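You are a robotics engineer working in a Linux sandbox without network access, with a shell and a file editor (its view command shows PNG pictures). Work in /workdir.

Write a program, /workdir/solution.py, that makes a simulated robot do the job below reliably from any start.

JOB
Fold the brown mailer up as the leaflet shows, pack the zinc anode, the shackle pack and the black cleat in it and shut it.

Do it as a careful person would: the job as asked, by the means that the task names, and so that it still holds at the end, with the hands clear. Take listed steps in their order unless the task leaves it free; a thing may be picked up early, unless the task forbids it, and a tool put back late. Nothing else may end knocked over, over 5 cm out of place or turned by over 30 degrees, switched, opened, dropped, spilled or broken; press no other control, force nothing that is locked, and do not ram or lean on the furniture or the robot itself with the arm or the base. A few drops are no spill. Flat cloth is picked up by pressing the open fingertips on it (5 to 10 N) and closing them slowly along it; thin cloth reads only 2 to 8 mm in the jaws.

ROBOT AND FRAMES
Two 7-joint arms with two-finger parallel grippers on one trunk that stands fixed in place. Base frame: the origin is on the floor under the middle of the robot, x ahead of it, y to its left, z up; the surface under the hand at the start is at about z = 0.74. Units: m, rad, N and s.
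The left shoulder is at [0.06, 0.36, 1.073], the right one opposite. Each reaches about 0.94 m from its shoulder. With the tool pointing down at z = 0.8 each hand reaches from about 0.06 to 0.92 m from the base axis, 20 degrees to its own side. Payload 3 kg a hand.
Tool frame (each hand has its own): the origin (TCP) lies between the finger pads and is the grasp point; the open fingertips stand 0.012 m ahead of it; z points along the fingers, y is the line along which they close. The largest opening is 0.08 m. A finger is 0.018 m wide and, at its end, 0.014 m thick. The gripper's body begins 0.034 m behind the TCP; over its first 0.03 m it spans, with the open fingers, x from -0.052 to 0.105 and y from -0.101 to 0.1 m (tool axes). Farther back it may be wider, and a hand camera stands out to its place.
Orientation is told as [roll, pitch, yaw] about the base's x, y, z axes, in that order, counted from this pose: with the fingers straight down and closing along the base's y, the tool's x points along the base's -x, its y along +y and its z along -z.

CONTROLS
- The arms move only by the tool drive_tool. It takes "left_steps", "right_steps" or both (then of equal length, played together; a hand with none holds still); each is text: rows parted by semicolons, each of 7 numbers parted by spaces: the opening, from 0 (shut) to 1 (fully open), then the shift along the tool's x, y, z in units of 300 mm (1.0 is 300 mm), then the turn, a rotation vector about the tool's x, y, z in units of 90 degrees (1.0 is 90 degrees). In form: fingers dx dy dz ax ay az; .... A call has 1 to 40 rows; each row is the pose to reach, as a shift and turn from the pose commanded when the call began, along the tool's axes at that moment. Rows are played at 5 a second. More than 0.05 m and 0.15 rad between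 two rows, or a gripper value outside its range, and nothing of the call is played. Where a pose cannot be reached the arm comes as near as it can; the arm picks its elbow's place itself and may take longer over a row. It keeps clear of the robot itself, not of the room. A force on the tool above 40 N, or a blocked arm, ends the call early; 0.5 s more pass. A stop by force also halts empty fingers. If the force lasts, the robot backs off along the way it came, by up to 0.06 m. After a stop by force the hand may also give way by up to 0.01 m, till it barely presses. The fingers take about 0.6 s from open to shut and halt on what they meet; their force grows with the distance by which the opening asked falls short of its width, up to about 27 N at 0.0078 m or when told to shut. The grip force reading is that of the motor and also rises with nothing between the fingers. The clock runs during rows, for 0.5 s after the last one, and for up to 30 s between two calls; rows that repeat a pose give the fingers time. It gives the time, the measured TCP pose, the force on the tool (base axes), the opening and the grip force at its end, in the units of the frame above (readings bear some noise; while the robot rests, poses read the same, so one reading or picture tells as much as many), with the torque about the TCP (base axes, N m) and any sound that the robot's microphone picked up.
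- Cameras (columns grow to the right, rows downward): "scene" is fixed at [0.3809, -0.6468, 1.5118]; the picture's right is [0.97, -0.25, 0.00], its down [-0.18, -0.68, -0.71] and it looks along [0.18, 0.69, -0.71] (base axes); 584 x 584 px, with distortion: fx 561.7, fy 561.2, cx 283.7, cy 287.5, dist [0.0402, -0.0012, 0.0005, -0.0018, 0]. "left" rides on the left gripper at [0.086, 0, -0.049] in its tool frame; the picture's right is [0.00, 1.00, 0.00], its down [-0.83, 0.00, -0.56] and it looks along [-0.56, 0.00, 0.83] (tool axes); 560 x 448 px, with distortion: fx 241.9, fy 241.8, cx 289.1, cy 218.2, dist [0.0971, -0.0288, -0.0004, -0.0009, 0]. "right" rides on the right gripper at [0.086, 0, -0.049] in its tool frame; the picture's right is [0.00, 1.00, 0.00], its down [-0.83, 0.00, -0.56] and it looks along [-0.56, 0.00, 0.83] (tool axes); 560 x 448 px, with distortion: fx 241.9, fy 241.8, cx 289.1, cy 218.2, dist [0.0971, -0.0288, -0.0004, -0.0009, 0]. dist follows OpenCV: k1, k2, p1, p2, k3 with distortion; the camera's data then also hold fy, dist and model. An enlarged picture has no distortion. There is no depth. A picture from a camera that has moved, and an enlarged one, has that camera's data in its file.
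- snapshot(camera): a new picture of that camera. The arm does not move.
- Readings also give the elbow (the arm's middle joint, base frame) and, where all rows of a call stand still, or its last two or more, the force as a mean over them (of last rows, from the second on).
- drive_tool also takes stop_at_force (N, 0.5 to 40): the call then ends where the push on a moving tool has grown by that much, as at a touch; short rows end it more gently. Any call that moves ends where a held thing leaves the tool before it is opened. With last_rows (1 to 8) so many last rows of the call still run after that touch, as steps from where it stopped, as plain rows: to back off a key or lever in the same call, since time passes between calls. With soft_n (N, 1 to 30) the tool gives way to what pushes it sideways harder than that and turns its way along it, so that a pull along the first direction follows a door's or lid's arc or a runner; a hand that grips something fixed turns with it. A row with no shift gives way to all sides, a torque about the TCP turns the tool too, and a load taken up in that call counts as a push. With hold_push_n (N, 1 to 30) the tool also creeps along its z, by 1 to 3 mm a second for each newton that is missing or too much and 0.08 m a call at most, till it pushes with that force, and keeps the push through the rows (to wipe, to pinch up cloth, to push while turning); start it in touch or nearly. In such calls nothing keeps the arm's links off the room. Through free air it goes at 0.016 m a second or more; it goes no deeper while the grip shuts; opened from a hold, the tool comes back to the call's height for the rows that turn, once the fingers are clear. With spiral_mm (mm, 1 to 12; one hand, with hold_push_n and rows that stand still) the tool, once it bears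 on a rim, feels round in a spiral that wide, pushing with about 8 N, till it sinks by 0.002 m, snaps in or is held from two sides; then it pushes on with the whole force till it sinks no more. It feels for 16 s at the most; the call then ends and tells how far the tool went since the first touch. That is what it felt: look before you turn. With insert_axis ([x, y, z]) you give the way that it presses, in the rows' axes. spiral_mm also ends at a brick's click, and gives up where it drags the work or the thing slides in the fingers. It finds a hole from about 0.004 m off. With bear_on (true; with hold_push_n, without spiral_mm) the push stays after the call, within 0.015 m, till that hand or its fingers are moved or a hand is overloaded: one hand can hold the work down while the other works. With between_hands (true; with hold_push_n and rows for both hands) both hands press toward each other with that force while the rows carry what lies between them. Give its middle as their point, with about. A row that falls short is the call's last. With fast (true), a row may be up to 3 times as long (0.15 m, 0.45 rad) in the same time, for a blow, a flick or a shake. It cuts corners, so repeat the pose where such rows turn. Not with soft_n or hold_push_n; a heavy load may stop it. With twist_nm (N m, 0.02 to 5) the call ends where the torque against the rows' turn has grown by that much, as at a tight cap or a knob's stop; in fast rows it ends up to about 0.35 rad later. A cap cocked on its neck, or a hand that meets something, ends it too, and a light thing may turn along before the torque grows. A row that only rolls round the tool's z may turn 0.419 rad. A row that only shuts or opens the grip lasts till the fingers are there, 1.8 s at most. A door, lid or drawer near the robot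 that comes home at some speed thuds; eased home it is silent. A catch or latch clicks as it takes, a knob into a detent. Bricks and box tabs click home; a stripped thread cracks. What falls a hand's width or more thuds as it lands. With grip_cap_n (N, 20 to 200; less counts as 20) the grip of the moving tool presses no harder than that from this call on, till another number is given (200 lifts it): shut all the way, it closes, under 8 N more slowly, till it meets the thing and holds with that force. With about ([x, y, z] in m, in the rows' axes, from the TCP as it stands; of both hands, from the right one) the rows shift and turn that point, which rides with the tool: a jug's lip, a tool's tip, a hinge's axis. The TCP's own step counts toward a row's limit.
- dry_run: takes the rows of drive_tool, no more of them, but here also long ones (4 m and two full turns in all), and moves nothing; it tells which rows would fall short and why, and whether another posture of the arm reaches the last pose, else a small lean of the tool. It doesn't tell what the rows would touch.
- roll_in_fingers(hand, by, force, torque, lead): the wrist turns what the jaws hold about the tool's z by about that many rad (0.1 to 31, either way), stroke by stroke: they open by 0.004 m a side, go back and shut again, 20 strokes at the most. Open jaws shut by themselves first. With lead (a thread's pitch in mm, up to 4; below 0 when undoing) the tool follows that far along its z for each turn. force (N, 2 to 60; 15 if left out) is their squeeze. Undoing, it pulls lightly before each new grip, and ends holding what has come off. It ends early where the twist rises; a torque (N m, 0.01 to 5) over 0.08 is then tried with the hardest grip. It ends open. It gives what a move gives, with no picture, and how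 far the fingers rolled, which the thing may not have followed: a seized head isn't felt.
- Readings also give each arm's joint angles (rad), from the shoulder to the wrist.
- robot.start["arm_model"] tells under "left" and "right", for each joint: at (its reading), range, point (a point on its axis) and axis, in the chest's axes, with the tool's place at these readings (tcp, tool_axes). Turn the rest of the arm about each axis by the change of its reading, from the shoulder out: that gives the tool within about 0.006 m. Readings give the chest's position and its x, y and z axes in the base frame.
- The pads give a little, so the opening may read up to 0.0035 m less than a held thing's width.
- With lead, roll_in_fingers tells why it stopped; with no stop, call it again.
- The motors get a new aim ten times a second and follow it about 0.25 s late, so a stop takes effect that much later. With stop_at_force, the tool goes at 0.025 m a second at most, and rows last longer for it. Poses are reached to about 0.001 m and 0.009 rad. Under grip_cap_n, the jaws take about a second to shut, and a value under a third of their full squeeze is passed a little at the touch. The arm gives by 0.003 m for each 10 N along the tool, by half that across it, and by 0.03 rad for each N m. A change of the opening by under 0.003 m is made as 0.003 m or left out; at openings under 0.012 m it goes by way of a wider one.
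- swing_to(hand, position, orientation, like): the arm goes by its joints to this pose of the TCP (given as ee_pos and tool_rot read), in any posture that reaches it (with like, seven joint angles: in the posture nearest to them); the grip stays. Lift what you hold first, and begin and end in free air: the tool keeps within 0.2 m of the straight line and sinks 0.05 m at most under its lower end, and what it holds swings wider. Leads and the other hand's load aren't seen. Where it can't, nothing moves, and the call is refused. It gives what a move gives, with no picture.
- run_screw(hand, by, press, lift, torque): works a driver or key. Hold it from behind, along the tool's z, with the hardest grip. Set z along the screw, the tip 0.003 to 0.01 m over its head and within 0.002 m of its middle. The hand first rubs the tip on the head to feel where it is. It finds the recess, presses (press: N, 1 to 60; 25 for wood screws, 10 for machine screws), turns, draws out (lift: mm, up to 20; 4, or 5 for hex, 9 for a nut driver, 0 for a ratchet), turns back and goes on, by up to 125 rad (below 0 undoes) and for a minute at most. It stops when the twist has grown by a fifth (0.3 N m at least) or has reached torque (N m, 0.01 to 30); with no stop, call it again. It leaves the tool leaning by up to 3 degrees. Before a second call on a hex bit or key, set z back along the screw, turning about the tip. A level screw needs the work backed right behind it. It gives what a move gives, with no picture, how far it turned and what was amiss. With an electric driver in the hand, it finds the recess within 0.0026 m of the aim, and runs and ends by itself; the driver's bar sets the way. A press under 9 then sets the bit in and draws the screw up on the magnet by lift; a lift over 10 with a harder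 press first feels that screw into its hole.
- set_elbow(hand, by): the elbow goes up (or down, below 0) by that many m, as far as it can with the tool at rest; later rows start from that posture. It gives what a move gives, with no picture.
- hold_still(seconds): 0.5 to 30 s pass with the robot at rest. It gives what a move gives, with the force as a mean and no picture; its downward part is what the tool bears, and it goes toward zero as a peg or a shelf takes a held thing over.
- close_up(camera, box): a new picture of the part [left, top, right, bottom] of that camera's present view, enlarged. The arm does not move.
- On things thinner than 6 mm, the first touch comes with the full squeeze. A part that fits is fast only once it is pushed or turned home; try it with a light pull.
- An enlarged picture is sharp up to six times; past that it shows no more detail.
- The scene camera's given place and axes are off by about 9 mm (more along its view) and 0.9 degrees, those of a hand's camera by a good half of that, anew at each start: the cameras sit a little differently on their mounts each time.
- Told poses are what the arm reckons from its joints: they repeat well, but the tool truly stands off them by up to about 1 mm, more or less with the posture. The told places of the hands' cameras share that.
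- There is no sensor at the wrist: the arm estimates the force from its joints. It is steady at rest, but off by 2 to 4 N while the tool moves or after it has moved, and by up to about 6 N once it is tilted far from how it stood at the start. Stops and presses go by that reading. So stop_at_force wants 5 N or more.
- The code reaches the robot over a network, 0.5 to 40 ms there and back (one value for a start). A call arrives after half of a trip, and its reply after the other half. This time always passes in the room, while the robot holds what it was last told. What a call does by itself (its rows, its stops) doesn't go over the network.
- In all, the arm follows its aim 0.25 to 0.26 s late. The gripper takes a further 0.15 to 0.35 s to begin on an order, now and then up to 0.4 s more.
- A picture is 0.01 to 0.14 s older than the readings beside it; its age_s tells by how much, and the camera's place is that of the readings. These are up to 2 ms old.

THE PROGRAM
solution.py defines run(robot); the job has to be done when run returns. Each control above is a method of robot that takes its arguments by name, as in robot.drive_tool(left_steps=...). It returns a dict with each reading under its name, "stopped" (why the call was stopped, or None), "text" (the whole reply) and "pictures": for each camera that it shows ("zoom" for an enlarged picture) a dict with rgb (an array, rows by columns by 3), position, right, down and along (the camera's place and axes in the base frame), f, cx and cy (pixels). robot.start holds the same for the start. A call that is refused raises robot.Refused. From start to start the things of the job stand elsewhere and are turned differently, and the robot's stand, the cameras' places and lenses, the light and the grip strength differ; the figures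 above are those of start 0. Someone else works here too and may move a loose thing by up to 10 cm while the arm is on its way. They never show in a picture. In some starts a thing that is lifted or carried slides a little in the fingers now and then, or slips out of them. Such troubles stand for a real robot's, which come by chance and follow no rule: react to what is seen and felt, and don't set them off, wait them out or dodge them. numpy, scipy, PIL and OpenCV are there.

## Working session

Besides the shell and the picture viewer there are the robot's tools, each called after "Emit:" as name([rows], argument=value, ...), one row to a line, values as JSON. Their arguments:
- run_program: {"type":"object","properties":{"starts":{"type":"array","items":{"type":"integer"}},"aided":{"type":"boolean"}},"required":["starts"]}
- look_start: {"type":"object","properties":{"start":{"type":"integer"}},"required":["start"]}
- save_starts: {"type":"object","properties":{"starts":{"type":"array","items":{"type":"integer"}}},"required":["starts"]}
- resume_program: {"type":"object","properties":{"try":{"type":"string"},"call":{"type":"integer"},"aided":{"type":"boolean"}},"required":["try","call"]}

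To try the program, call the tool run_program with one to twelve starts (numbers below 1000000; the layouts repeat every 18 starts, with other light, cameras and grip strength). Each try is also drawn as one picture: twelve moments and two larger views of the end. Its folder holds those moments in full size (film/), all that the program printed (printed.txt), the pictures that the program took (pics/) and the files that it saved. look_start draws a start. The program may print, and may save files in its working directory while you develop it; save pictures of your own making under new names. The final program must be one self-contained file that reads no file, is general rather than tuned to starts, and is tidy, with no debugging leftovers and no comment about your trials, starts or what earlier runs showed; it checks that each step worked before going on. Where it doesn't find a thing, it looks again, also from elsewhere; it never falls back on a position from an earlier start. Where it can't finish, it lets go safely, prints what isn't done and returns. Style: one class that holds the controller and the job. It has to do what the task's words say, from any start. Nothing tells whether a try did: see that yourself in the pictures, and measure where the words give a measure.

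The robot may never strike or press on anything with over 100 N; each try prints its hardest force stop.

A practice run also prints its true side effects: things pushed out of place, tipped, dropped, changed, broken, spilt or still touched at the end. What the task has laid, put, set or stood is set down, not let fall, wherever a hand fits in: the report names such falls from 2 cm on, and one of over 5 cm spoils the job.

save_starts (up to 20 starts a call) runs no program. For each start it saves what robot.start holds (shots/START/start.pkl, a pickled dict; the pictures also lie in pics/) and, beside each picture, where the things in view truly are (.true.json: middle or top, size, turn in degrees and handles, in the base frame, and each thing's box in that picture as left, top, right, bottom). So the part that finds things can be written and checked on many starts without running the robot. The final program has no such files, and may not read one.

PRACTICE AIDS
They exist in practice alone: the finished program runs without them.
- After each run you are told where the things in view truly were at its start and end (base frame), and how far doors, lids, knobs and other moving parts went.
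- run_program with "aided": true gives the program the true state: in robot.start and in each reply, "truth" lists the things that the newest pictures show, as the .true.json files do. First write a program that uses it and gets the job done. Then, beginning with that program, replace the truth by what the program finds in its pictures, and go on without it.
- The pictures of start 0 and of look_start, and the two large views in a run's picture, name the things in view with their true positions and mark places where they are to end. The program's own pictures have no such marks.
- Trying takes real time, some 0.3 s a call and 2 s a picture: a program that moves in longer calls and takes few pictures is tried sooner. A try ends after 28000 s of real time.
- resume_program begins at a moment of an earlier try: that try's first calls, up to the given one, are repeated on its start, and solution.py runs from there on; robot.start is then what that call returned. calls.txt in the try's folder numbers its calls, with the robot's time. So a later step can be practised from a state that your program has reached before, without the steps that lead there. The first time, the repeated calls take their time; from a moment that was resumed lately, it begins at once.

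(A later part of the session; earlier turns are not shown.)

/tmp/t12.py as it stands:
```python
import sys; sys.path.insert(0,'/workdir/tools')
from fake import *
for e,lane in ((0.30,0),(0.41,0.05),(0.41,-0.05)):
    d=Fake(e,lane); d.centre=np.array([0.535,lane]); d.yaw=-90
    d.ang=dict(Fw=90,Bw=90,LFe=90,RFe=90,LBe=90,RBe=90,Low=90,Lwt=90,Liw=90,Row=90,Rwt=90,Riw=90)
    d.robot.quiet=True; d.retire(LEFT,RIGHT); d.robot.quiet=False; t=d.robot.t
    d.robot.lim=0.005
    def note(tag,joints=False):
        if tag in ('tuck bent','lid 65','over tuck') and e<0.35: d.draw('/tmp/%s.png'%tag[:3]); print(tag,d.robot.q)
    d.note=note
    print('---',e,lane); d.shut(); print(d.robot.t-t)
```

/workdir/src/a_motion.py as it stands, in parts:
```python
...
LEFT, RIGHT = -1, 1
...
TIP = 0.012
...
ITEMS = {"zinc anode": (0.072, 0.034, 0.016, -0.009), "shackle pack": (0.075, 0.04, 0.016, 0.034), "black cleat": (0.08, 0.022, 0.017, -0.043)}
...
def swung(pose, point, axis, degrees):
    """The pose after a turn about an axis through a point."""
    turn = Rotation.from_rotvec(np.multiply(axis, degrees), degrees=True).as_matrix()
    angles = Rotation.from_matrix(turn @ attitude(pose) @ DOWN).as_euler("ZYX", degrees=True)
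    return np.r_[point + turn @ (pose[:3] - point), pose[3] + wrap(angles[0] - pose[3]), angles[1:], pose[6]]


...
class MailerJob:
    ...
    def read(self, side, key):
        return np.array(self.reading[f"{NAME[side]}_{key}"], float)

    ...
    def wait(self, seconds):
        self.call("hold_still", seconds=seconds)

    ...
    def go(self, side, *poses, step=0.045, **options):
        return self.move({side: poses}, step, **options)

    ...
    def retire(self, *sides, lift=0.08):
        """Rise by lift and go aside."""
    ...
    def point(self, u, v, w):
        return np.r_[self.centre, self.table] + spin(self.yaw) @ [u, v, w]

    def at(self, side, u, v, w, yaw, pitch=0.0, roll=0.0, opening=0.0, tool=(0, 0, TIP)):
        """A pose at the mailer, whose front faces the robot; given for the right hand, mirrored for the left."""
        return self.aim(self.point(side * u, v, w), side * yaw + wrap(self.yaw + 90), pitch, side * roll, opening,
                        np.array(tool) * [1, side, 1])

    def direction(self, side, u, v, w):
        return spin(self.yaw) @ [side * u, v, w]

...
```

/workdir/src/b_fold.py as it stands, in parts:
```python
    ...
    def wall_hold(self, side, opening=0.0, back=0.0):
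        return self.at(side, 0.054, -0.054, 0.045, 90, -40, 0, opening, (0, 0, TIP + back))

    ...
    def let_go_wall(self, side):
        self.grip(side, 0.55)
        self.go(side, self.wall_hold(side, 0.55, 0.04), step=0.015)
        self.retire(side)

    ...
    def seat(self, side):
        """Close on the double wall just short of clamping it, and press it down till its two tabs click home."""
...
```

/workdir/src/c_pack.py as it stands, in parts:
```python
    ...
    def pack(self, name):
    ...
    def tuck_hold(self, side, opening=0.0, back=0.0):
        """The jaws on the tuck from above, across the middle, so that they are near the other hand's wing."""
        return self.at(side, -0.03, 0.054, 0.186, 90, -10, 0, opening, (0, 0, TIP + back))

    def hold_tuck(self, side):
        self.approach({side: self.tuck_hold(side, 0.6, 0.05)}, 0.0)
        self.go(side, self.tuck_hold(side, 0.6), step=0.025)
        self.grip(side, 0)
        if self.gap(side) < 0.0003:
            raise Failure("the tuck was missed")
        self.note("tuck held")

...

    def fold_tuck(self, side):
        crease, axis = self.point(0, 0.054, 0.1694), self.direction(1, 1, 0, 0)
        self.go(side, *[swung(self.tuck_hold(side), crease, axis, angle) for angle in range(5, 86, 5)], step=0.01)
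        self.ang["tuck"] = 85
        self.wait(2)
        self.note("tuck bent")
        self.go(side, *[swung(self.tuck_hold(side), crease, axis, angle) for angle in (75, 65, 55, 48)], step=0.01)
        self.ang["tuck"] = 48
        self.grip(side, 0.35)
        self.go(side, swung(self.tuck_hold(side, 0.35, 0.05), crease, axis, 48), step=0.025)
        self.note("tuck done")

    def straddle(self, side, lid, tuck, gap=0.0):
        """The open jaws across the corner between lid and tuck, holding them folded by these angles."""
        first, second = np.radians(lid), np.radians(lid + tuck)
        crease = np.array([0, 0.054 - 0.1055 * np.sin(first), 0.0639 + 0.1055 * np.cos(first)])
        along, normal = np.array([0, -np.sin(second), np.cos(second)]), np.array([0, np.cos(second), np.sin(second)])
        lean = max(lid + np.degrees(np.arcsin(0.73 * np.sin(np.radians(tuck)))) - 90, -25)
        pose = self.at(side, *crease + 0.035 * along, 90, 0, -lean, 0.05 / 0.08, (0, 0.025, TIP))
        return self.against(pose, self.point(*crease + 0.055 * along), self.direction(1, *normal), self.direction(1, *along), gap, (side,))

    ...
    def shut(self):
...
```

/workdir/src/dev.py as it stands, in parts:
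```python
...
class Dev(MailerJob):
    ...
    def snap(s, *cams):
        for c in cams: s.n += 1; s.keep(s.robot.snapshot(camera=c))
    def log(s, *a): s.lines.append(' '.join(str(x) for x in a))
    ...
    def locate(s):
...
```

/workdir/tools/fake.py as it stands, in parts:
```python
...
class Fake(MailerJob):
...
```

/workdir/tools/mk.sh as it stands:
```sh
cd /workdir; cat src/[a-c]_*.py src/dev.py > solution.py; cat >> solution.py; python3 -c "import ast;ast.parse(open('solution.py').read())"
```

```bash
cd /workdir; cat tools/fake.py; cat tools/p.sh; cat tools/model.py | head -80; python3 /tmp/t12.py
```

```text
"""Offline stand-in: runs the job's motion code on the kinematic model and lists near misses."""
import sys, glob; sys.path.insert(0, '/workdir/tools')
import numpy as np, pickle, traceback
import model
from model import ARM, world, panels, panel_pts, cKDTree, T
from scipy.spatial.transform import Rotation as Rot
ns = {}
exec(''.join(open(f).read() for f in sorted(glob.glob('/workdir/src/[a-c]_*.py'))), ns)
globals().update({k: v for k, v in ns.items() if not k.startswith('__')})
np.set_printoptions(precision=3, suppress=True, linewidth=200)
H = ('left', 'right'); PULL = 0.0
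class Robot:
    class Refused(Exception): pass
    def __init__(s):
        s.q = {'left': np.array([0.0, -0.19, 0.084, 2.271, 0.017, 1.059, 0.073]), 'right': np.array([0.281, -0.215, 0.119, 2.327, 0.03, 1.03, 0.38])}
        s.cmd = {h: ARM[h].fk(s.q[h])[:2] + (1.0,) for h in H}; s.t = 0; s.n = 0; s.job = None; s.quiet = False; s.lim = 0.003; s.fing = False
        s.start = s.reading()
    def reading(s):
        r = dict(stopped=None, text='', time_s=s.t)
        for h in H:
            p, R, g = s.cmd[h]
            r.update({h + '_ee_pos': p, h + '_tool_rot': Rot.from_matrix(R @ model.R0).as_euler('xyz'), h + '_finger_gap': max(0.08 * g, 0.002), h + '_force': np.zeros(3), h + '_joint angles': s.q[h], h + '_gripper_force': 0})
        return r
    def hold_still(s, seconds): s.t += seconds; s.n += 1; return s.reading()
    def swing_to(s, hand, position, orientation, like):
        R = Rot.from_euler('xyz', orientation).as_matrix() @ model.R0; s.n += 1; s.t += 2
        s.q[hand], e = ARM[hand].ik(np.array(position), R, like, 30, pull=0); assert e < 0.001
        s.cmd[hand] = np.array(position), R, s.cmd[hand][2]
        return s.reading()
    def drive_tool(s, left_steps=None, right_steps=None, **kw):
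        s.n += 1
        rows = {h: np.array([[float(x) for x in r.split()] for r in t.split(';')]) for h, t in zip(H, (left_steps, right_steps)) if t}
        first = dict(s.cmd); worst = {}; N = len(next(iter(rows.values()))); assert N <= 40
        def flag(k, v, i):
            if k not in worst or v < worst[k][0]: worst[k] = (v, i)
        j = s.job; trees = {}
        if not s.quiet and j.centre is not None:
            c = np.r_[j.centre, 0.74]; M = spin(j.yaw)
            if getattr(j, 'solid', True): trees = {n: cKDTree(panel_pts(p, 0.003) @ M.T + c) for n, p in panels(j.ang).items()}
        for i in range(N):
            for h in rows:
                r = rows[h][i]; p0, Ra, _ = first[h]
                p, R = p0 + Ra @ r[1:4] * 0.3, Ra @ Rot.from_rotvec(r[4:] * np.pi / 2).as_matrix()
                assert np.linalg.norm(p - s.cmd[h][0]) <= 0.0501 and Rot.from_matrix(R.T @ s.cmd[h][1]).magnitude() <= 0.1501
                s.cmd[h] = p, R, r[0]
                s.q[h], e = ARM[h].ik(p, R, s.q[h], 30, pull=PULL)
                if s.quiet: continue
                if e > 0.001: flag(h[0] + '.IK', -e, i)
                m = np.minimum(s.q[h] - ARM[h].rng[:, 0], ARM[h].rng[:, 1] - s.q[h])
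                if m.min() < 0.04: flag(h[0] + '.j%d' % (m.argmin() + 1), m.min(), i)
                w = ARM[h].fk(s.q[h])[2][5]; d = np.linalg.norm(w - ARM[h].pt[1])
                if d < 0.255: flag(h[0] + '.own', d, i)
            if s.quiet or (i % 2 and i != N - 1): continue
            W = {h: world(h, *s.cmd[h], s.q[h]) for h in H}
            tr = cKDTree(np.concatenate(list(W['right'].values()))); rn = [k for k, P in W['right'].items() for _ in P]
            for k, P in W['left'].items():
                d, ix = tr.query(P[::2], distance_upper_bound=0.03)
                if d.min() < 0.015: flag('ARMS l.%s/r.%s' % (k, rn[ix[d.argmin()]]), d.min(), i)
            for h in rows:
                for k, P in W[h].items():
                    m = P[:, 0] > j.edge
                    if m.any() and k != 'tip' and P[m, 2].min() < 0.746: flag('%s.%s-table' % (h[0], k), P[m, 2].min() - 0.74, i)
                    d = np.hypot(np.maximum(P[:, 0] - 0.17, 0), np.maximum(P[:, 2] - 0.74, 0)).min()
                    if d < 0.012: flag('%s.%s-stand' % (h[0], k), d, i)
                    m = P[:, 2] < 1.08
                    if m.any():
                        d = (j.edge + 0.41 + 0.35 * (P[m, 2] - 0.74) - P[m, 0]).min()
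                        if d < 0.015: flag('%s.%s-leaflet' % (h[0], k), d, i)
                    if P[:, 2].min() < 1.05:
                        for n, t in trees.items():
                            d = t.query(P, distance_upper_bound=s.lim + T)[0].min() - T / 2
                            if d < s.lim and k != 'tip' and (k != 'fing' or s.fing): flag('%s.%s-%s' % (h[0], k, n), d, i)
        s.t += 0.2 * N + 0.5
        if worst:
            st = [f'{f.name}:{f.lineno}' for f in traceback.extract_stack() if f.filename == '<string>' and f.name not in ('call', 'move', 'go')]
            print('#%d %s (%d rows):' % (s.n, '>'.join(x.split(':')[0] for x in st[-2:]), N), ', '.join('%s %.0f@%d' % (k, 1e3 * v, i) for k, (v, i) in worst.items()))
        return s.reading()
class Fake(MailerJob):
    def __init__(s, edge=0.375, lane=0.02):
        MailerJob.__init__(s, Robot()); s.robot.job = s; s.edge, s.lane = edge, lane
        if not hasattr(s, 'ang'): s.ang = {}
    def note(s, tag, joints=False): pass
    def log(s, *a): print(*a)
    def snap(s, *a): pass
    def locate(s, *a, **k): pass
    def draw(s, name):
        r = s.robot
        return model.draw({h: world(h, *r.cmd[h], r.q[h]) for h in H}, np.r_[s.centre, 0.74], spin(s.yaw), s.ang, name)
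def sweep(d, side, steps, lim=0.008, tag=''):
    """steps: (label, pose, angles); lists the least clearance of each pair over the steps"""
    r = d.robot; worst = {}
    for label, pose, ang in steps:
        r.quiet = True; d.go(side, pose); r.quiet = False; d.ang.update(ang)
        W = {h: world(h, *r.cmd[h], r.q[h]) for h in H}; h = NAME[side]
        c = np.r_[d.centre, 0.74]; M = spin(d.yaw) @ getattr(d, 'tilt', np.eye(3))
        found = {}
        m = np.minimum(r.q[h] - ARM[h].rng[:, 0], ARM[h].rng[:, 1] - r.q[h])
        if m.min() < 0.15: found['j%d' % (m.argmin() + 1)] = m.min()
        if np.linalg.norm(ARM[h].fk(r.q[h])[0] - r.cmd[h][0]) > 0.001: found['IK'] = 0
        for n, p in panels(d.ang).items():
            t = cKDTree(panel_pts(p) @ M.T + c + getattr(d, 'up', 0))
            for k, P in W[h].items():
                dd = t.query(P, distance_upper_bound=lim + T)[0].min() - T / 2
                if dd < lim: found[k + '-' + n] = dd
        o = W[NAME[-side]]; t = cKDTree(np.concatenate(list(o.values()))); on = [k for k, P in o.items() for _ in P]
        for k, P in W[h].items():
            dd, ix = t.query(P, distance_upper_bound=0.03)
            if dd.min() < 0.02: found['ARMS %s/%s' % (k, on[ix[dd.argmin()]])] = dd.min()
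            if P[:, 2].min() < 0.74 + lim: found[k + '-table'] = P[:, 2].min() - 0.74
        for k, v in found.items():
            if k not in worst or v < worst[k][0]: worst[k] = v, label
    print(tag, ', '.join('%s %.0f@%s' % (k, 1e3 * v, l) for k, (v, l) in worst.items()))
#!/bin/bash
d=${1:-$(ls -d /workdir/runs/* | tail -1)}
cat $d/log.txt | cut -c1-${2:-330}
"""Offline clearance model. World = base frame. Box frame: (c, M) with c on the table."""
import sys; sys.path.insert(0, '/workdir/tools')
import numpy as np, cv2
from kin import ARM, rodr
from scipy.spatial import cKDTree
R0 = np.diag([-1.0, 1.0, -1.0])
def unit(v): v = np.array(v, float); return v / np.linalg.norm(v)
def rot(axis, deg): return rodr(unit(axis), np.radians(deg))
def frame(z, x):
    z = unit(z); x = np.array(x, float); x = unit(x - z * (x @ z))
    return np.stack([x, np.cross(z, x), z], 1)
def boxpts(x, y, z, d=0.004):
    g = [np.linspace(a, b, max(2, int(np.ceil(abs(b - a) / d)) + 1)) for a, b in (x, y, z)]
    X, Y, Z = np.meshgrid(*g, indexing='ij')
    m = np.zeros(X.shape, bool); m[[0, -1]] = 1; m[:, [0, -1]] = 1; m[:, :, [0, -1]] = 1
    return np.stack([X[m], Y[m], Z[m]], 1)
def cyl(r, z0, z1, d=0.005):
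    a, z = np.meshgrid(np.arange(0, 6.283, d / r), np.arange(z0, z1 + 1e-6, d))
    return np.stack([r * np.cos(a).ravel(), r * np.sin(a).ravel(), z.ravel()], 1)
def taper(P, axis, z0, z1, s0, s1):
    P = P.copy(); P[:, axis] *= np.interp(P[:, 2], [z0, z1], [s0, s1]); return P
FIXED = {
    'body': taper(boxpts((-1e-3, 1e-3), (-0.103, 0.103), (-0.10, -0.034), 0.004)[:0], 0, 0, 1, 1, 1),
    'block': boxpts((-0.052, -0.028), (-0.015, 0.015), (-0.083, -0.043)),
    'cam': np.r_[boxpts((0.078, 0.112), (-0.014, 0.014), (-0.081, -0.046)), np.linspace([0.03, 0, -0.09], [0.09, 0, -0.07], 15)],
    'l7': np.r_[cyl(0.044, -0.155, -0.10), boxpts((-0.022, 0.022), (-0.09, 0.09), (-0.135, -0.105), 0.006)],
    'l6': cyl(0.046, -0.29, -0.155, 0.008),
}
FIXED['body'] = taper(boxpts((-0.032, 0.032), (-0.103, 0.103), (-0.10, -0.034)), 0, -0.075, -0.034, 1, 0.018 / 0.032)
def hand(g):
    out = dict(FIXED); f = boxpts((-0.009, 0.009), (0, 0.0135), (-0.034, 0.012), 0.002)
    f = taper(f, 1, -0.021, -0.005, 0.025 / 0.0135, 1); f[:, 1] += g * 0.04
    f = np.r_[f, f * [1, -1, 1]]
    out['tip'] = f[f[:, 2] > -0.005]; out['fing'] = f[f[:, 2] <= -0.005]
    return out
def sphere(c, r, n=150):
    i = np.arange(n) + 0.5; ph = np.arccos(1 - 2 * i / n); th = np.pi * (1 + 5 ** 0.5) * i
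    return c + r * np.stack([np.cos(th) * np.sin(ph), np.sin(th) * np.sin(ph), np.cos(ph)], 1)
def capsule(a, b, r):
    return np.concatenate([sphere(p, r) for p in np.linspace(a, b, max(2, int(np.linalg.norm(b - a) / 0.025)))])
def world(h, p, R, g, q=None):
    out = {k: v @ R.T + p for k, v in hand(g).items()}
    if q is not None:
        _, _, P, A = ARM[h].fk(q)
        w = P[5]; fa = unit(P[3] - w); a5 = A[4] * np.sign(A[4] @ fa)
        out['wrist'] = np.r_[capsule(w - 0.075 * A[5], w + 0.075 * A[5], 0.055), capsule(w, P[6] - R[:, 2] * 0.107, 0.05)]
        out['fore'] = np.r_[capsule(w + 0.08 * A[5], w + 0.2 * a5 + 0.06 * A[5], 0.035), capsule(w - 0.08 * A[5], w + 0.2 * a5 - 0.06 * A[5], 0.035), capsule(w + 0.22 * a5, w + 0.384 * a5, 0.06), sphere(P[3], 0.085)]
    return out
T = 0.0028
def mir(p): return p + [(-a, b) for a, b in p[::-1]]
def panels(a):
    """name -> (origin, e1 along the crease, e2 away from it, polygon) in the box frame; a: hinge angles"""
    U, V, Z = np.eye(3); out = {}
    def add(name, o, e1, e2, n, poly):
        t = np.radians(a.get(name, 0)); d = e2 * np.cos(t) + n * np.sin(t); m = n * np.cos(t) - e2 * np.sin(t)
        out[name] = (o, e1, d, np.array(poly, float)); return o, e1, d, m
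    o0 = Z * T / 2
    out['base'] = (o0, U, V, np.array(mir([(0.0935, -0.054), (0.0935, 0.054)])))
    for nm, sv in (('F', -1), ('B', 1)):
        o, e1, d, m = add(nm + 'w', o0 + sv * 0.054 * V, U, sv * V, Z, mir([(0.09, 0), (0.09, 0.0625)]))
        for sn, su in (('L', -1), ('R', 1)):
            add(sn + nm + 'e', o + su * 0.09 * U, d, su * U, m, [(0.003, 0), (0.003, 0.047), (0.006, 0.05), (0.043, 0.05), (0.058, 0.025), (0.059, 0)])
    o, e1, d, m = add('lid', o + 0.0625 * d, U, d, m, mir([(0.082, 0), (0.082, 0.1055)]))
    add('tuck', o + 0.1055 * d, U, d, m, mir([(0.076, 0), (0.076, 0.04), (0.07, 0.051), (0.058, 0.055)]))
    for sn, su in (('L', -1), ('R', 1)):
        add(sn + 'lidwg', o + su * 0.082 * U, d, su * U, m, [(0.003, 0), (0.008, 0.017), (0.02, 0.033), (0.047, 0.053), (0.08, 0.053), (0.1, 0)])
    for sn, su in (('L', -1), ('R', 1)):
        o, e1, d, m = add(sn + 'ow', o0 + su * 0.0935 * U, V, su * U, Z, mir([(0.055, 0), (0.055, 0.0625)]))
        o, e1, d, m = add(sn + 'wt', o + 0.0625 * d, V, d, m, mir([(0.051, 0), (0.051, 0.007)]))
        add(sn + 'iw', o + 0.007 * d, V, d, m, mir([(0.051, 0), (0.049, 0.0605)]))
    return out
def panel_pts(pn, d=0.002):
    o, e1, e2, poly = pn
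    lo, hi = poly.min(0), poly.max(0)
    A, B = np.meshgrid(np.linspace(lo[0], hi[0], int((hi[0] - lo[0]) / d) + 2), np.linspace(lo[1], hi[1], int((hi[1] - lo[1]) / d) + 2))
    Q = np.stack([A.ravel(), B.ravel()], 1); e = np.roll(poly, -1, 0) - poly
    cr = e[None, :, 0] * (Q[:, None, 1] - poly[None, :, 1]) - e[None, :, 1] * (Q[:, None, 0] - poly[None, :, 0])
    Q = Q[(cr >= -1e-9).all(1) | (cr <= 1e-9).all(1)]
    return o + Q[:, :1] * e1 + Q[:, 1:] * e2
def report(hands, c, M, ang, edge=None, lim=0.008, skip=()):
--- 0.3 0
#4 shut>hold_tuck (2 rows): l.body-tuck 2@1, l.cam-tuck 4@1
#5 hold_tuck>grip (1 rows): l.body-tuck 2@0, l.cam-tuck 4@0
#7 fold_wing>approach (12 rows): r.body-leaflet 15@11
#8 shut>fold_wing (2 rows): r.body-leaflet 9@1
#9 shut>fold_wing (8 rows): r.body-leaflet 15@0
#16 shut>grip (1 rows): l.body-tuck 2@0, l.cam-tuck 4@0
#21 shut>hold_tuck (2 rows): r.body-tuck 2@1, r.cam-tuck 4@1
#22 hold_tuck>grip (1 rows): r.body-tuck 2@0, r.cam-tuck 4@0
#24 fold_wing>approach (12 rows): l.body-leaflet 15@11
#25 shut>fold_wing (2 rows): l.body-leaflet 9@1
#26 shut>fold_wing (8 rows): l.body-leaflet 15@0
#36 shut>fold_tuck (17 rows): r.body-tuck 3@0, r.cam-tuck 4@0, r.j6 39@13
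tuck bent {'left': array([ 0.163,  0.462,  0.243,  2.251,  1.312,  0.557, -2.395]), 'right': array([ 2.009,  1.654, -1.184,  2.287,  0.558, -0.52 , -0.301])}
#38 shut>fold_tuck (8 rows): r.body-tuck 3@0, r.cam-tuck 4@0, r.j6 38@1
#39 fold_tuck>grip (1 rows): r.body-tuck 2@0, r.cam-tuck 4@0
over tuck {'left': array([ 0.163,  0.462,  0.243,  2.251,  1.312,  0.557, -2.395]), 'right': array([ 0.789,  0.72 , -0.375,  1.345,  0.429,  1.535, -1.227])}
lid 65 {'left': array([ 0.163,  0.462,  0.243,  2.251,  1.312,  0.557, -2.395]), 'right': array([ 1.328,  0.517, -0.581,  2.281,  0.195,  0.201, -0.918])}
101.09999999999995
--- 0.41 0.05
#4 shut>hold_tuck (2 rows): l.body-tuck 2@1, l.cam-tuck 4@1
#5 hold_tuck>grip (1 rows): l.body-tuck 2@0, l.cam-tuck 4@0
#16 shut>grip (1 rows): l.body-tuck 2@0, l.cam-tuck 4@0
#21 shut>hold_tuck (2 rows): r.body-tuck 2@1, r.cam-tuck 4@1
#22 hold_tuck>grip (1 rows): r.body-tuck 2@0, r.cam-tuck 4@0
#36 shut>fold_tuck (17 rows): r.body-tuck 3@0, r.cam-tuck 4@0
#38 shut>fold_tuck (8 rows): r.body-tuck 3@0, r.cam-tuck 4@0
#39 fold_tuck>grip (1 rows): r.body-tuck 2@0, r.cam-tuck 4@0
100.89999999999995
--- 0.41 -0.05
#4 shut>hold_tuck (2 rows): l.body-tuck 2@1, l.cam-tuck 4@1
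#5 hold_tuck>grip (1 rows): l.body-tuck 2@0, l.cam-tuck 4@0
#16 shut>grip (1 rows): l.body-tuck 2@0, l.cam-tuck 4@0
#21 shut>hold_tuck (2 rows): r.body-tuck 2@1, r.cam-tuck 4@1
#22 hold_tuck>grip (1 rows): r.body-tuck 2@0, r.cam-tuck 4@0
#36 shut>fold_tuck (17 rows): r.body-tuck 3@0, r.cam-tuck 4@0, r.IK -25@16
#38 shut>fold_tuck (8 rows): r.IK -24@1, r.body-tuck 3@0, r.cam-tuck 4@0
#39 fold_tuck>grip (1 rows): r.body-tuck 2@0, r.cam-tuck 4@0
100.89999999999995
```

View /workdir/view/leaf.png

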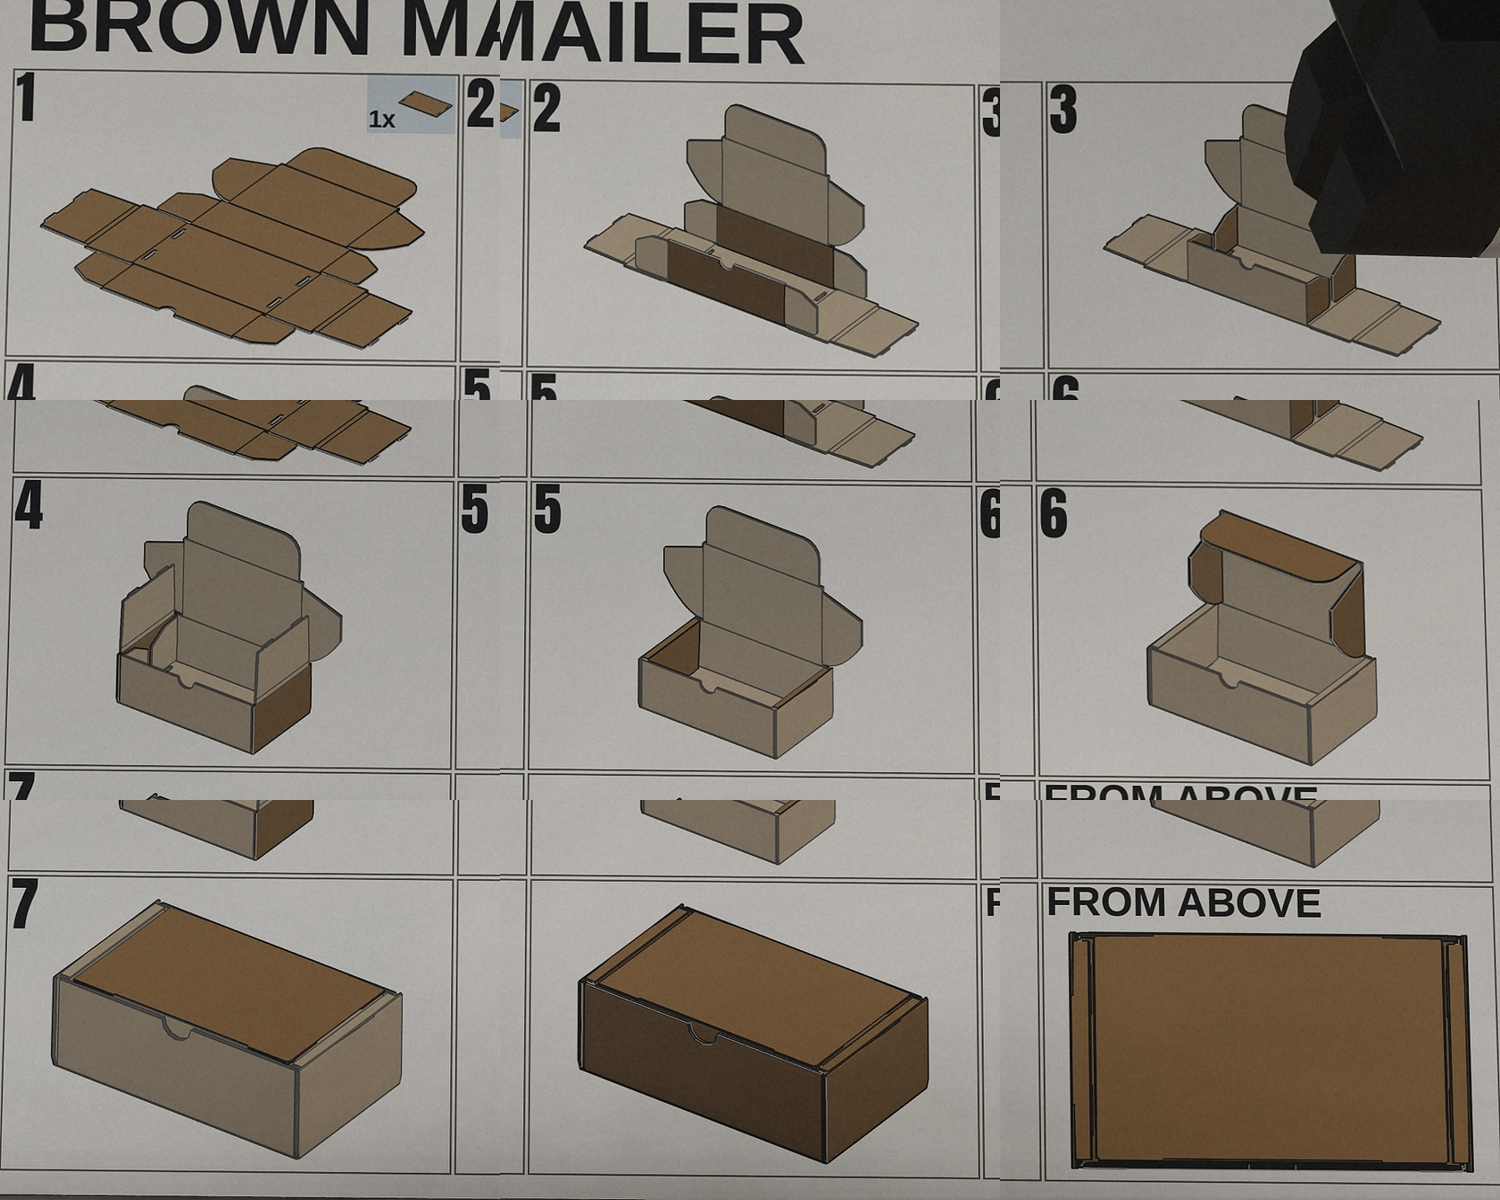

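```bash
cd /workdir; python3 - <<'E'
import re
p='src/c_pack.py'; s=open(p).read()
s=s.replace("return self.at(side, -0.03, 0.054, 0.186, 90, -10, 0, opening, (0, 0, TIP + back))","return self.at(side, -0.03, 0.054, 0.191, 90, -8, 0, opening, (0, 0, TIP + back))")
a=s.index("    def fold_tuck"); b=s.index("    def straddle")
s=s[:a]+'''    def fold_tuck(self, side):
        def grip(angle, opening=0.0, back=0.0):
            pose = self.at(side, 0.05, 0.054, 0.195, 90, -35, 0, opening, (0, 0, TIP + back))
            return swung(pose, self.point(0, 0.054, 0.1694), self.direction(1, 1, 0, 0), angle)

        self.grip(side, 0.5)
        self.go(side, self.tuck_hold(side, 0.5, 0.015), grip(0, 0.5, 0.01), grip(0, 0.5), step=0.02)
        self.grip(side, 0)
        self.go(side, *[grip(angle) for angle in range(5, 86, 5)], step=0.01)
        self.ang["tuck"] = 85
        self.wait(2)
        self.note("tuck bent")
        self.go(side, *[grip(angle) for angle in (75, 65, 55, 48)], step=0.01)
        self.ang["tuck"] = 48
        self.grip(side, 0.35)
        self.go(side, grip(48, 0.35, 0.05), step=0.025)
        self.note("tuck done")

'''+s[b:]
open(p,'w').write(s)
E
python3 /tmp/t12.py; tail -5 runs/046_start16/calls.txt | cut -c1-200; sed -n 195,206p runs/046_start16/calls.txt | cut -c1-160; bash tools/p.sh runs/046_start16 | tail -25
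```

```text
--- 0.3 0
#7 fold_wing>approach (12 rows): r.body-leaflet 15@11
#8 shut>fold_wing (2 rows): r.body-leaflet 9@1
#9 shut>fold_wing (8 rows): r.body-leaflet 15@0
#24 fold_wing>approach (12 rows): l.body-leaflet 15@11
#25 shut>fold_wing (2 rows): l.body-leaflet 9@1
#26 shut>fold_wing (8 rows): l.body-leaflet 15@0
#39 shut>fold_tuck (30 rows): r.j5 32@24, r.IK -85@29, r.j7 16@25
tuck bent {'left': array([ 0.163,  0.462,  0.243,  2.251,  1.312,  0.557, -2.395]), 'right': array([ 1.883,  0.873, -1.346,  2.478,  2.831,  1.074, -3.631])}
#41 shut>fold_tuck (9 rows): r.IK -65@0, r.j7 16@3
over tuck {'left': array([ 0.163,  0.462,  0.243,  2.251,  1.312,  0.557, -2.395]), 'right': array([ 1.152,  0.952, -0.992,  1.307,  0.854,  1.72 , -1.423])}
#48 shut>lower_lid (6 rows): ARMS l.wrist/r.wrist 8@5, ARMS l.fore/r.wrist 12@4
#49 shut>lower_lid (3 rows): ARMS l.wrist/r.wrist 9@0, ARMS l.fore/r.wrist 11@0
lid 65 {'left': array([ 0.163,  0.462,  0.243,  2.251,  1.312,  0.557, -2.395]), 'right': array([ 1.862,  0.929, -1.073,  2.177,  1.202,  0.537, -1.58 ])}
108.39999999999996
--- 0.41 0.05
#39 shut>fold_tuck (30 rows): r.j6 16@16, r.IK -175@29
#41 shut>fold_tuck (9 rows): r.IK -152@0, r.j6 16@0
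#42 fold_tuck>grip (1 rows): r.IK -22@0, r.j6 16@0
#43 shut>fold_tuck (2 rows): r.IK -22@0, r.j6 16@0
#44 shut>lower_lid (19 rows): r.j6 21@0
108.19999999999995
--- 0.41 -0.05
#39 shut>fold_tuck (30 rows): r.j5 33@25, r.IK -82@29
#41 shut>fold_tuck (9 rows): r.IK -61@0, r.j5 33@3
#48 shut>lower_lid (6 rows): ARMS l.wrist/r.wrist 2@5, ARMS l.fore/r.wrist 6@5
#49 shut>lower_lid (3 rows): ARMS l.wrist/r.wrist 3@2, ARMS l.fore/r.wrist 3@0
#50 shut>lower_lid (3 rows): ARMS l.wrist/r.wrist 4@2, ARMS l.fore/r.wrist 8@0
#51 shut>lower_lid (3 rows): ARMS l.wrist/r.wrist 6@2, ARMS l.fore/r.wrist 14@0
#52 shut>lower_lid (3 rows): ARMS l.wrist/r.wrist 8@0
#54 shut>lower_lid (3 rows): ARMS l.wrist/r.wrist 3@2
#55 shut>lower_lid (4 rows): ARMS l.wrist/r.wrist 5@0
#56 shut>lower_lid (3 rows): ARMS l.wrist/r.wrist 14@0
108.19999999999996
303 615.6 s drive_tool
304 618.4 s drive_tool
305 618.4 s snapshot
306 623.9 s hold_still
307 623.9 s snapshot
195 424.2 s drive_tool
196 426.5 s drive_tool
197 428.6 s drive_tool
198 431.2 s drive_tool
199 436.5 s drive_tool
200 443.8 s drive_tool
201 445.8 s drive_tool
202 447.7 s drive_tool
203 450.4 s drive_tool
204 451.7 s drive_tool
205 454.6 s drive_tool
206 455.9 s drive_tool
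#96 wing done t575 Bw=87 LBe=90 Liw=95 Low=90 Lwt=84 lid=-2 RBe=83 Riw=64 Rlidwg=37 Rwt=54 | d(-7 -16 0) -8 t0 | l(-3 0 0) r(-2 0 -2)
#101 tuck 38 t586 Bw=88 Fw=90 LBe=90 LFe=90 Liw=95 Low=90 Lwt=84 lid=7 RBe=84 Riw=64 Rlidwg=33 tuck=10 | d(-5 -9 0) -8 t0 | l(-4 -1 0) r(3 1 3)
#102 off right [-0.   1.7  6. ] [-0.8  0.8 10.5]
#102 tuck 76 t588 Bw=89 Fw=90 LBe=90 LFe=90 Liw=95 Low=90 Lwt=84 lid=11 RBe=84 Riw=65 Rlidwg=32 tuck=36 | d(-5 -7 0) -9 t0 | l(-5 -1 2) r(-1 1 10)
#103 off right [0.3 1.7 9.4] [-2.4  1.2 15.2]
#103 tuck 113 t590 Bw=89 Fw=90 LBe=90 LFe=90 Liw=95 Low=90 Lwt=84 lid=7 RBe=84 Riw=64 Rlidwg=32 tuck=99 | d(-5 -7 0) -9 t0 | l(-1 -2 1) r(-2 1 15)
#105 wing done t593 Bw=89 Fw=90 LBe=90 LFe=90 Liw=95 Low=90 Lwt=84 lid=7 RBe=84 Riw=64 Rlidwg=32 tuck=99 | d(-5 -7 1) -9 t0 | l(-0 -1 2) r(-2 0 15)
#108 off right [-1.1  4.3 10.4] [-4.3  2.7 17.1]
#108 lid 10 t597 Bw=89 Fw=90 Liw=95 Lwt=84 lid=17 RBe=84 RFe=86 Riw=65 Rlidwg=32 Row=43 Rwt=55 tuck=103 | d(-5 -7 1) -9 t0 | l(-1 0 1) r(-4 3 17)
#109 off right [-1.   1.6  4.2] [-5.2  0.3  7.1]
#109 lid 20 t598 Bw=88 Fw=90 Liw=95 Lwt=84 lid=37 RBe=84 RFe=86 Riw=66 Rlidwg=27 Row=43 Rwt=56 tuck=86 | d(2 8 0) -5 t0 | l(-1 0 1) r(-5 0 7)
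#110 off right [-0.8  1.2  2.3] [-2.4  0.1  2.5]
#110 lid 30 t599 Bw=88 Fw=90 Liw=95 Lwt=84 lid=48 RBe=84 RFe=86 Riw=66 Rlidwg=17 Row=43 Rwt=56 tuck=73 | d(3 11 0) -4 t0 | l(-1 0 1) r(-2 0 2)
#111 lid 40 t600 Bw=88 Fw=90 LFe=90 Lwt=84 lid=57 RBe=84 RFe=86 Riw=68 Rlidwg=12 Row=43 Rwt=54 tuck=68 | d(4 12 0) -4 t0 | l(-1 0 1) r(-2 2 3)
#112 off right [-0.4  0.9  2.7] [-1.9  0.7  4.9]
#112 lid 50 t601 Bw=88 Fw=90 LFe=90 Lwt=84 lid=62 RBe=85 RFe=86 Riw=87 Rlidwg=10 Row=45 Rwt=35 tuck=76 | d(4 12 0) -4 t0 | l(-1 0 1) r(-2 1 5)
#113 lid 60 t602 Bw=88 Fw=90 LFe=90 Lwt=84 lid=62 RBe=86 RFe=86 Riw=80 Rlidwg=11 Row=45 Rwt=42 tuck=87 | d(4 13 0) -4 t0 | l(-1 0 1) r(-2 -1 2)
#114 lid 70 t604 Bw=87 Fw=90 LFe=90 Lwt=84 lid=62 RBe=87 RFe=86 Riw=78 Rlidwg=12 Row=44 Rwt=44 tuck=94 | d(5 14 0) -4 t0 | l(-1 0 1) r(-3 -1 1)
#115 tuck let go t605 Fw=90 LFe=90 Liw=95 Lwt=84 lid=43 RBe=84 RFe=86 Riw=72 Rlidwg=21 Row=44 Rwt=50 tuck=66 | d(5 15 0) -4 t0 | l(-1 0 2) r(0 0 -0)
#117 shut 70 t608 Bw=87 Fw=90 LFe=90 Liw=95 Low=90 Lwt=84 lid=33 RBe=83 RFe=86 Riw=68 Rlidwg=22 tuck=78 | d(1 25 0) -4 t0 | l(-2 0 -1) r(-2 -0 1)
#118 shut 80 t609 Bw=87 Fw=90 LBe=90 LFe=90 Liw=95 Low=90 Lwt=84 lid=44 RFe=86 Riw=67 Rlidwg=21 tuck=71 | d(2 38 0) -1 t0 | l(-2 0 -1) r(-2 -2 3)
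#119 shut 86 t610 Bw=88 Fw=90 LBe=90 LFe=90 Liw=95 Low=90 Lwt=84 lid=50 RFe=86 Riw=67 Rlidwg=17 tuck=72 | d(1 44 0) 0 t0 | l(-2 0 -1) r(-4 -0 3)
#120 shut 91 t611 Bw=88 Fw=90 LFe=90 Liw=95 Low=90 Lwt=84 lid=53 RFe=86 Riw=67 Rlidwg=15 tuck=74 | d(1 49 0) 0 t0 | l(-2 0 -1) r(-4 0 2)
#123 shut t618 LFe=90 Low=90 Lwt=84 RFe=86 Riw=66 Rlidwg=22 Row=44 Rwt=54 tuck=59 | d(1 49 0) 0 t0 | l(1 1 1) r(-2 0 -2)
#126 end t624 LFe=90 Low=90 Lwt=84 RBe=84 RFe=86 Riw=66 Rlidwg=22 Row=44 Rwt=54 tuck=59 | d(1 49 0) 0 t0 | l(-0 0 2) r(-2 0 -0)
```

```bash
cd /workdir; cat > /tmp/t13.py <<'E'
import sys; sys.path.insert(0,'/workdir/tools')
from fake import *
for u,pitch,top,back in ((-0.03,-8,65,15),(0,0,65,15),(0,10,65,15),(0.03,-15,65,15),(0,10,85,0),(0.055,-65,70,10),(0.055,-75,70,10)):
  for lane in (0.05,0,-0.05):
    d=Fake(0.3,lane); d.centre=np.array([0.535,lane]); d.yaw=-90; r=d.robot
    r.quiet=True; d.retire(LEFT,RIGHT); d.hold_tuck(RIGHT)
    g=d.at(RIGHT,u,0.054,0.193,90,pitch)
    d.go(RIGHT,g); Q=[r.q['right'].copy()]; err=0
    for a in np.linspace(0,1,15)[1:]:
        p=swung(g,d.point(0,0.054,0.1694),d.direction(1,1,0,0),a*(top+back))
        p=swung(p,d.point(0,0.054,0.064),d.direction(1,1,0,0),-a*back)
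        d.go(RIGHT,p); Q.append(r.q['right'].copy()); err=max(err,np.linalg.norm(ARM['right'].fk(Q[-1])[0]-p[:3]))
    Q=np.array(Q); m=np.minimum(Q-ARM['right'].rng[:,0],ARM['right'].rng[:,1]-Q)
    print(u,pitch,top,lane,'err %.0f margin %.2f j%d maxstep %.2f'%(err*1e3,m.min(),m.min(0).argmin()+1,np.abs(np.diff(Q,axis=0)).max()),Q[0].round(1),Q[-1].round(1))
print(ARM['right'].rng)
E
python3 /tmp/t13.py
```

```text
-0.03 -8 65 0.05 err 0 margin 0.72 j6 maxstep 0.26 [ 0.4  0.5  0.3  1.7 -0.1  0.8 -0.9] [ 1.4  0.6 -0.7  1.9 -2.   0.4  1.2]
-0.03 -8 65 0 err 0 margin 0.63 j6 maxstep 0.36 [ 0.4  0.4  0.3  1.8 -0.   0.8 -1. ] [ 1.3  0.5 -0.7  2.1 -2.2  0.4  1.3]
-0.03 -8 65 -0.05 err 0 margin 0.49 j5 maxstep 0.47 [ 0.3  0.4  0.3  2.   0.   0.8 -1.1] [ 1.2  0.4 -0.6  2.2 -2.4  0.5  1.4]
0 0 65 0.05 err 0 margin 0.96 j6 maxstep 0.18 [ 0.4  0.5  0.3  1.7 -0.2  0.9 -0.8] [ 1.1  0.5 -0.4  2.  -1.9  0.6  0.9]
0 0 65 0 err 0 margin 0.83 j5 maxstep 0.21 [ 0.4  0.4  0.2  1.8 -0.1  0.9 -0.9] [ 1.   0.4 -0.3  2.1 -2.   0.6  1. ]
0 0 65 -0.05 err 0 margin 0.69 j5 maxstep 0.25 [ 0.3  0.3  0.2  2.  -0.1  0.9 -1. ] [ 0.9  0.3 -0.3  2.2 -2.2  0.6  1.1]
0 10 65 0.05 err 0 margin 1.05 j4 maxstep 0.14 [ 0.5  0.6  0.2  1.6 -0.3  1.1 -0.7] [ 1.   0.5 -0.2  2.  -1.7  0.8  0.8]
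0 10 65 0 err 0 margin 0.93 j4 maxstep 0.15 [ 0.5  0.5  0.2  1.7 -0.3  1.1 -0.8] [ 1.   0.4 -0.2  2.1 -1.8  0.8  0.8]
0 10 65 -0.05 err 0 margin 0.82 j4 maxstep 0.17 [ 0.4  0.4  0.1  1.9 -0.2  1.  -0.9] [ 0.9  0.3 -0.2  2.2 -1.9  0.8  0.9]
0.03 -15 65 0.05 err 7 margin 0.03 j6 maxstep 0.32 [ 0.2  0.4  0.4  1.9  0.1  0.7 -1.1] [ 1.8  1.1 -1.2  2.3 -0.1 -0.5 -0.2]
0.03 -15 65 0 err 16 margin 0.03 j6 maxstep 0.29 [ 0.2  0.3  0.3  2.   0.2  0.7 -1.2] [ 1.8  1.  -1.2  2.4 -0.1 -0.5 -0.4]
0.03 -15 65 -0.05 err 27 margin 0.07 j6 maxstep 0.31 [ 0.2  0.3  0.3  2.1  0.3  0.7 -1.3] [ 1.8  0.9 -1.2  2.5 -0.1 -0.5 -0.5]
0 10 85 0.05 err 0 margin 0.97 j4 maxstep 0.18 [ 0.5  0.6  0.2  1.6 -0.3  1.1 -0.7] [ 1.2  0.6 -0.2  2.1 -1.9  1.2  1.1]
0 10 85 0 err 0 margin 0.84 j4 maxstep 0.20 [ 0.5  0.5  0.2  1.7 -0.3  1.1 -0.8] [ 1.1  0.5 -0.2  2.2 -1.9  1.2  1.2]
0 10 85 -0.05 err 0 margin 0.72 j4 maxstep 0.22 [ 0.4  0.4  0.1  1.9 -0.2  1.  -0.9] [ 1.   0.4 -0.1  2.3 -2.   1.2  1.2]
0.055 -65 70 0.05 err 0 margin 0.05 j2 maxstep 0.29 [-0.6  0.8  1.1  2.1  1.   0.5 -2.2] [-0.9  1.7  1.3  2.4 -0.1 -0.4 -2.9]
0.055 -65 70 0 err 0 margin 0.01 j7 maxstep 0.76 [-0.5  0.5  0.9  2.1  1.2  0.8 -2.3] [ 1.5  1.  -1.2  2.4  2.7  1.7 -3.5]
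0.055 -65 70 -0.05 err 0 margin 0.01 j7 maxstep 0.98 [-0.4  0.4  0.6  2.2  1.3  0.9 -2.4] [ 1.5  1.  -1.2  2.5  2.6  1.8 -3.5]
0.055 -75 70 0.05 err 0 margin 0.04 j2 maxstep 0.16 [-0.7  0.9  1.2  2.1  1.1  0.5 -2.4] [-0.9  1.7  1.4  2.3  0.5 -0.1 -3.5]
0.055 -75 70 0 err 0 margin 0.01 j7 maxstep 1.05 [-0.6  0.6  0.9  2.1  1.3  0.8 -2.5] [ 1.4  1.  -1.2  2.3  2.6  1.9 -3.5]
0.055 -75 70 -0.05 err 0 margin 0.02 j7 maxstep 0.91 [-0.5  0.5  0.6  2.2  1.4  1.1 -2.5] [ 1.4  1.1 -1.2  2.4  2.6  2.  -3.5]
[[-2.862  2.862]
 [-1.728  1.728]
 [-2.862  2.862]
 [ 0.105  3.037]
 [-2.862  2.862]
 [-0.576  3.124]
 [-3.648  2.077]]
```

```bash
cd /workdir; sed -i 's/pose = self.at(side, 0.05, 0.054, 0.195, 90, -35, 0, opening/pose = self.at(side, 0.02, 0.054, 0.192, 90, 8, 0, opening/' src/c_pack.py; python3 /tmp/t12.py
```

```text
--- 0.3 0
#7 fold_wing>approach (12 rows): r.body-leaflet 15@11
#8 shut>fold_wing (2 rows): r.body-leaflet 9@1
#9 shut>fold_wing (8 rows): r.body-leaflet 15@0
#24 fold_wing>approach (12 rows): l.body-leaflet 15@11
#25 shut>fold_wing (2 rows): l.body-leaflet 9@1
#26 shut>fold_wing (8 rows): l.body-leaflet 15@0
tuck bent {'left': array([ 0.163,  0.462,  0.243,  2.251,  1.312,  0.557, -2.395]), 'right': array([ 1.003,  0.444, -0.151,  2.26 , -2.039,  1.208,  1.197])}
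over tuck {'left': array([ 0.163,  0.462,  0.243,  2.251,  1.312,  0.557, -2.395]), 'right': array([ 0.464,  0.685,  0.08 ,  1.359,  0.168,  1.48 , -1.083])}
lid 65 {'left': array([ 0.163,  0.462,  0.243,  2.251,  1.312,  0.557, -2.395]), 'right': array([ 0.955,  0.44 , -0.283,  2.269, -0.409,  0.222, -0.469])}
103.99999999999996
--- 0.41 0.05
103.79999999999995
--- 0.41 -0.05
103.79999999999995
```

```bash
cd /workdir; head -22 runs/046_start16/log.txt | cut -c1-220; cat > /tmp/job.py <<'E'
def job(d):
    d.centre=np.array([0.535,0.0]); d.yaw=-90; d.edge=0.41; d.lane=0
    d.pose[LEFT][6]=0
    d.centre=d.pose[LEFT][:2]*0+d.centre+ (d.pose[LEFT]-d.wall_hold(LEFT))[:2]; d.log(d.centre, d.pose)
    for n,c,y in (('zinc anode',[0.696,0.238],-20),('shackle pack',[0.526,-0.354],-173),('black cleat',[0.597,0.279],119)): d.th.setdefault(n,dict(centre=c,yaw=y))
    d.seat(RIGHT); d.retire(RIGHT,lift=0.02); d.let_go_wall(LEFT); d.locate()
    for n in ITEMS: d.pack(n); d.snap('scene'); d.log(d.th[n])
    d.locate()
    d.shut(); d.snap('scene'); d.wait(8); d.snap('scene'); d.note('end')
E
bash tools/mk.sh < /tmp/job.py
```

```text
#6 located t408 LFe=90 Liw=96 Low=90 Lwt=84 RBe=80 RFe=85 | d(1 -0 0) 0 t0 | l(-1 1 1) r(-0 -0 0)
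#10 held t417 Bw=89 Fw=89 LBe=90 LFe=90 Liw=96 Low=90 Lwt=84 RBe=80 RFe=85 | d(0 1 1) 0 t0 | l(-0 0 1) r(-1 -1 -1)
#11 tilted t419 Bw=89 Fw=90 LBe=90 LFe=90 Liw=96 Low=90 Lwt=84 RBe=80 RFe=85 | d(-1 6 23) 0 t23 | l(-2 -1 0) r(-1 -1 -1)
#14 under t424 Bw=89 Fw=90 LBe=90 LFe=90 Liw=95 Low=90 Lwt=84 | d(-3 6 23) 0 t23 | l(-1 5 2) r(-1 -7 -1)
#15 flap 40 t426 Bw=89 Fw=91 LBe=90 LFe=90 Liw=95 Low=90 Lwt=84 RFe=85 Riw=13 Row=23 Rwt=14 | d(-1 5 22) -1 t23 | l(-2 2 1) r(-2 -3 -1)
#16 level t429 Bw=88 Fw=89 LBe=90 LFe=90 Liw=95 Low=90 Lwt=84 RBe=82 RFe=85 Riw=8 Row=34 Rwt=10 | d(-2 2 1) 1 t0 | l(1 1 3) r(-4 -2 -1)
#17 flap 70 t431 Fw=89 LBe=90 LFe=90 Liw=95 Low=90 Lwt=84 RBe=87 RFe=87 Riw=7 Row=63 Rwt=9 | d(-1 1 1) 0 t0 | l(-0 1 1) r(-1 -1 -1)
#18 turned t436 Fw=90 LBe=90 LFe=90 Liw=95 Low=90 Lwt=84 RBe=89 RFe=89 Riw=5 Row=85 Rwt=6 | d(-1 1 1) 0 t0 | l(-1 0 1) r(-2 -1 0)
#19 rolled t444 Fw=90 LBe=90 LFe=90 Liw=95 Low=90 Lwt=84 RBe=90 RFe=90 Riw=61 Row=90 Rwt=99 | d(0 0 1) 0 t0 | l(-1 1 0) r(-3 1 2)
#20 closed t446 Fw=90 LBe=90 LFe=90 Liw=95 Low=90 Lwt=84 RBe=89 RFe=90 Riw=102 Row=89 Rwt=72 | d(1 -1 0) 0 t0 | l(-2 -4 1) r(-1 4 2)
#21 off right [0.9 0.9 5.7] [-0.2  1.8  9.9]
#21 seated t448 Fw=90 LBe=90 LFe=90 Liw=95 Low=90 Lwt=84 RBe=90 RFe=90 Riw=107 Row=90 Rwt=70 | d(1 -1 0) 0 t0 | l(-2 -3 1) r(-0 2 10)
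#22 !! stopped in row 10 (right hand): the held thing left the tool; the commanded pose is now the measured one  
#23 off right [0.4 1.2 4.9] [-5.6 -0.1 10.9]
#23 off right [0.4 1.2 4.9] [-5.6 -0.1 10.9]
#23 seated t452 Fw=90 LBe=90 LFe=90 Liw=95 Low=90 Lwt=84 RBe=90 RFe=90 Riw=108 Row=90 Rwt=70 | d(3 -2 0) -1 t0 | l(-1 -1 0) r(-6 -0 11)
#24 off right [ 0.6 -0.8  5.1] [-4.3 -5.8 13.5]
#24 seated t455 Fw=90 LBe=90 LFe=90 Liw=95 Low=90 Lwt=84 RBe=90 RFe=90 Riw=109 Row=90 Rwt=69 | d(1 -2 1) -1 t0 | l(-2 4 1) r(-4 -6 14)
#27 side done t459 Bw=88 Fw=90 LBe=90 LFe=90 Liw=95 Low=90 Lwt=84 RBe=85 RFe=87 Riw=64 Row=51 | d(2 -1 1) 0 t0 | l(-0 -1 1) r(-1 1 -2)
#31 located t465 LFe=90 Liw=95 Low=90 Lwt=84 RBe=85 RFe=87 Riw=64 Row=51 Rwt=53 | d(2 -1 0) 0 t0 | l(-0 -1 -1) r(-2 0 0)
#35 gripped 0.0328 t472 Bw=88 LBe=90 LFe=90 Liw=95 Low=90 Lwt=84 | d(0 0 0) 0 t0 | l(-1 0 2) r(-2 -0 -1)
#36 lifted 0.0328 t474 Bw=88 LBe=90 LFe=90 Liw=95 Low=90 Lwt=84 | d(0 0 0) 0 t0 | l(-0 0 -1) r(-2 0 -1)
```

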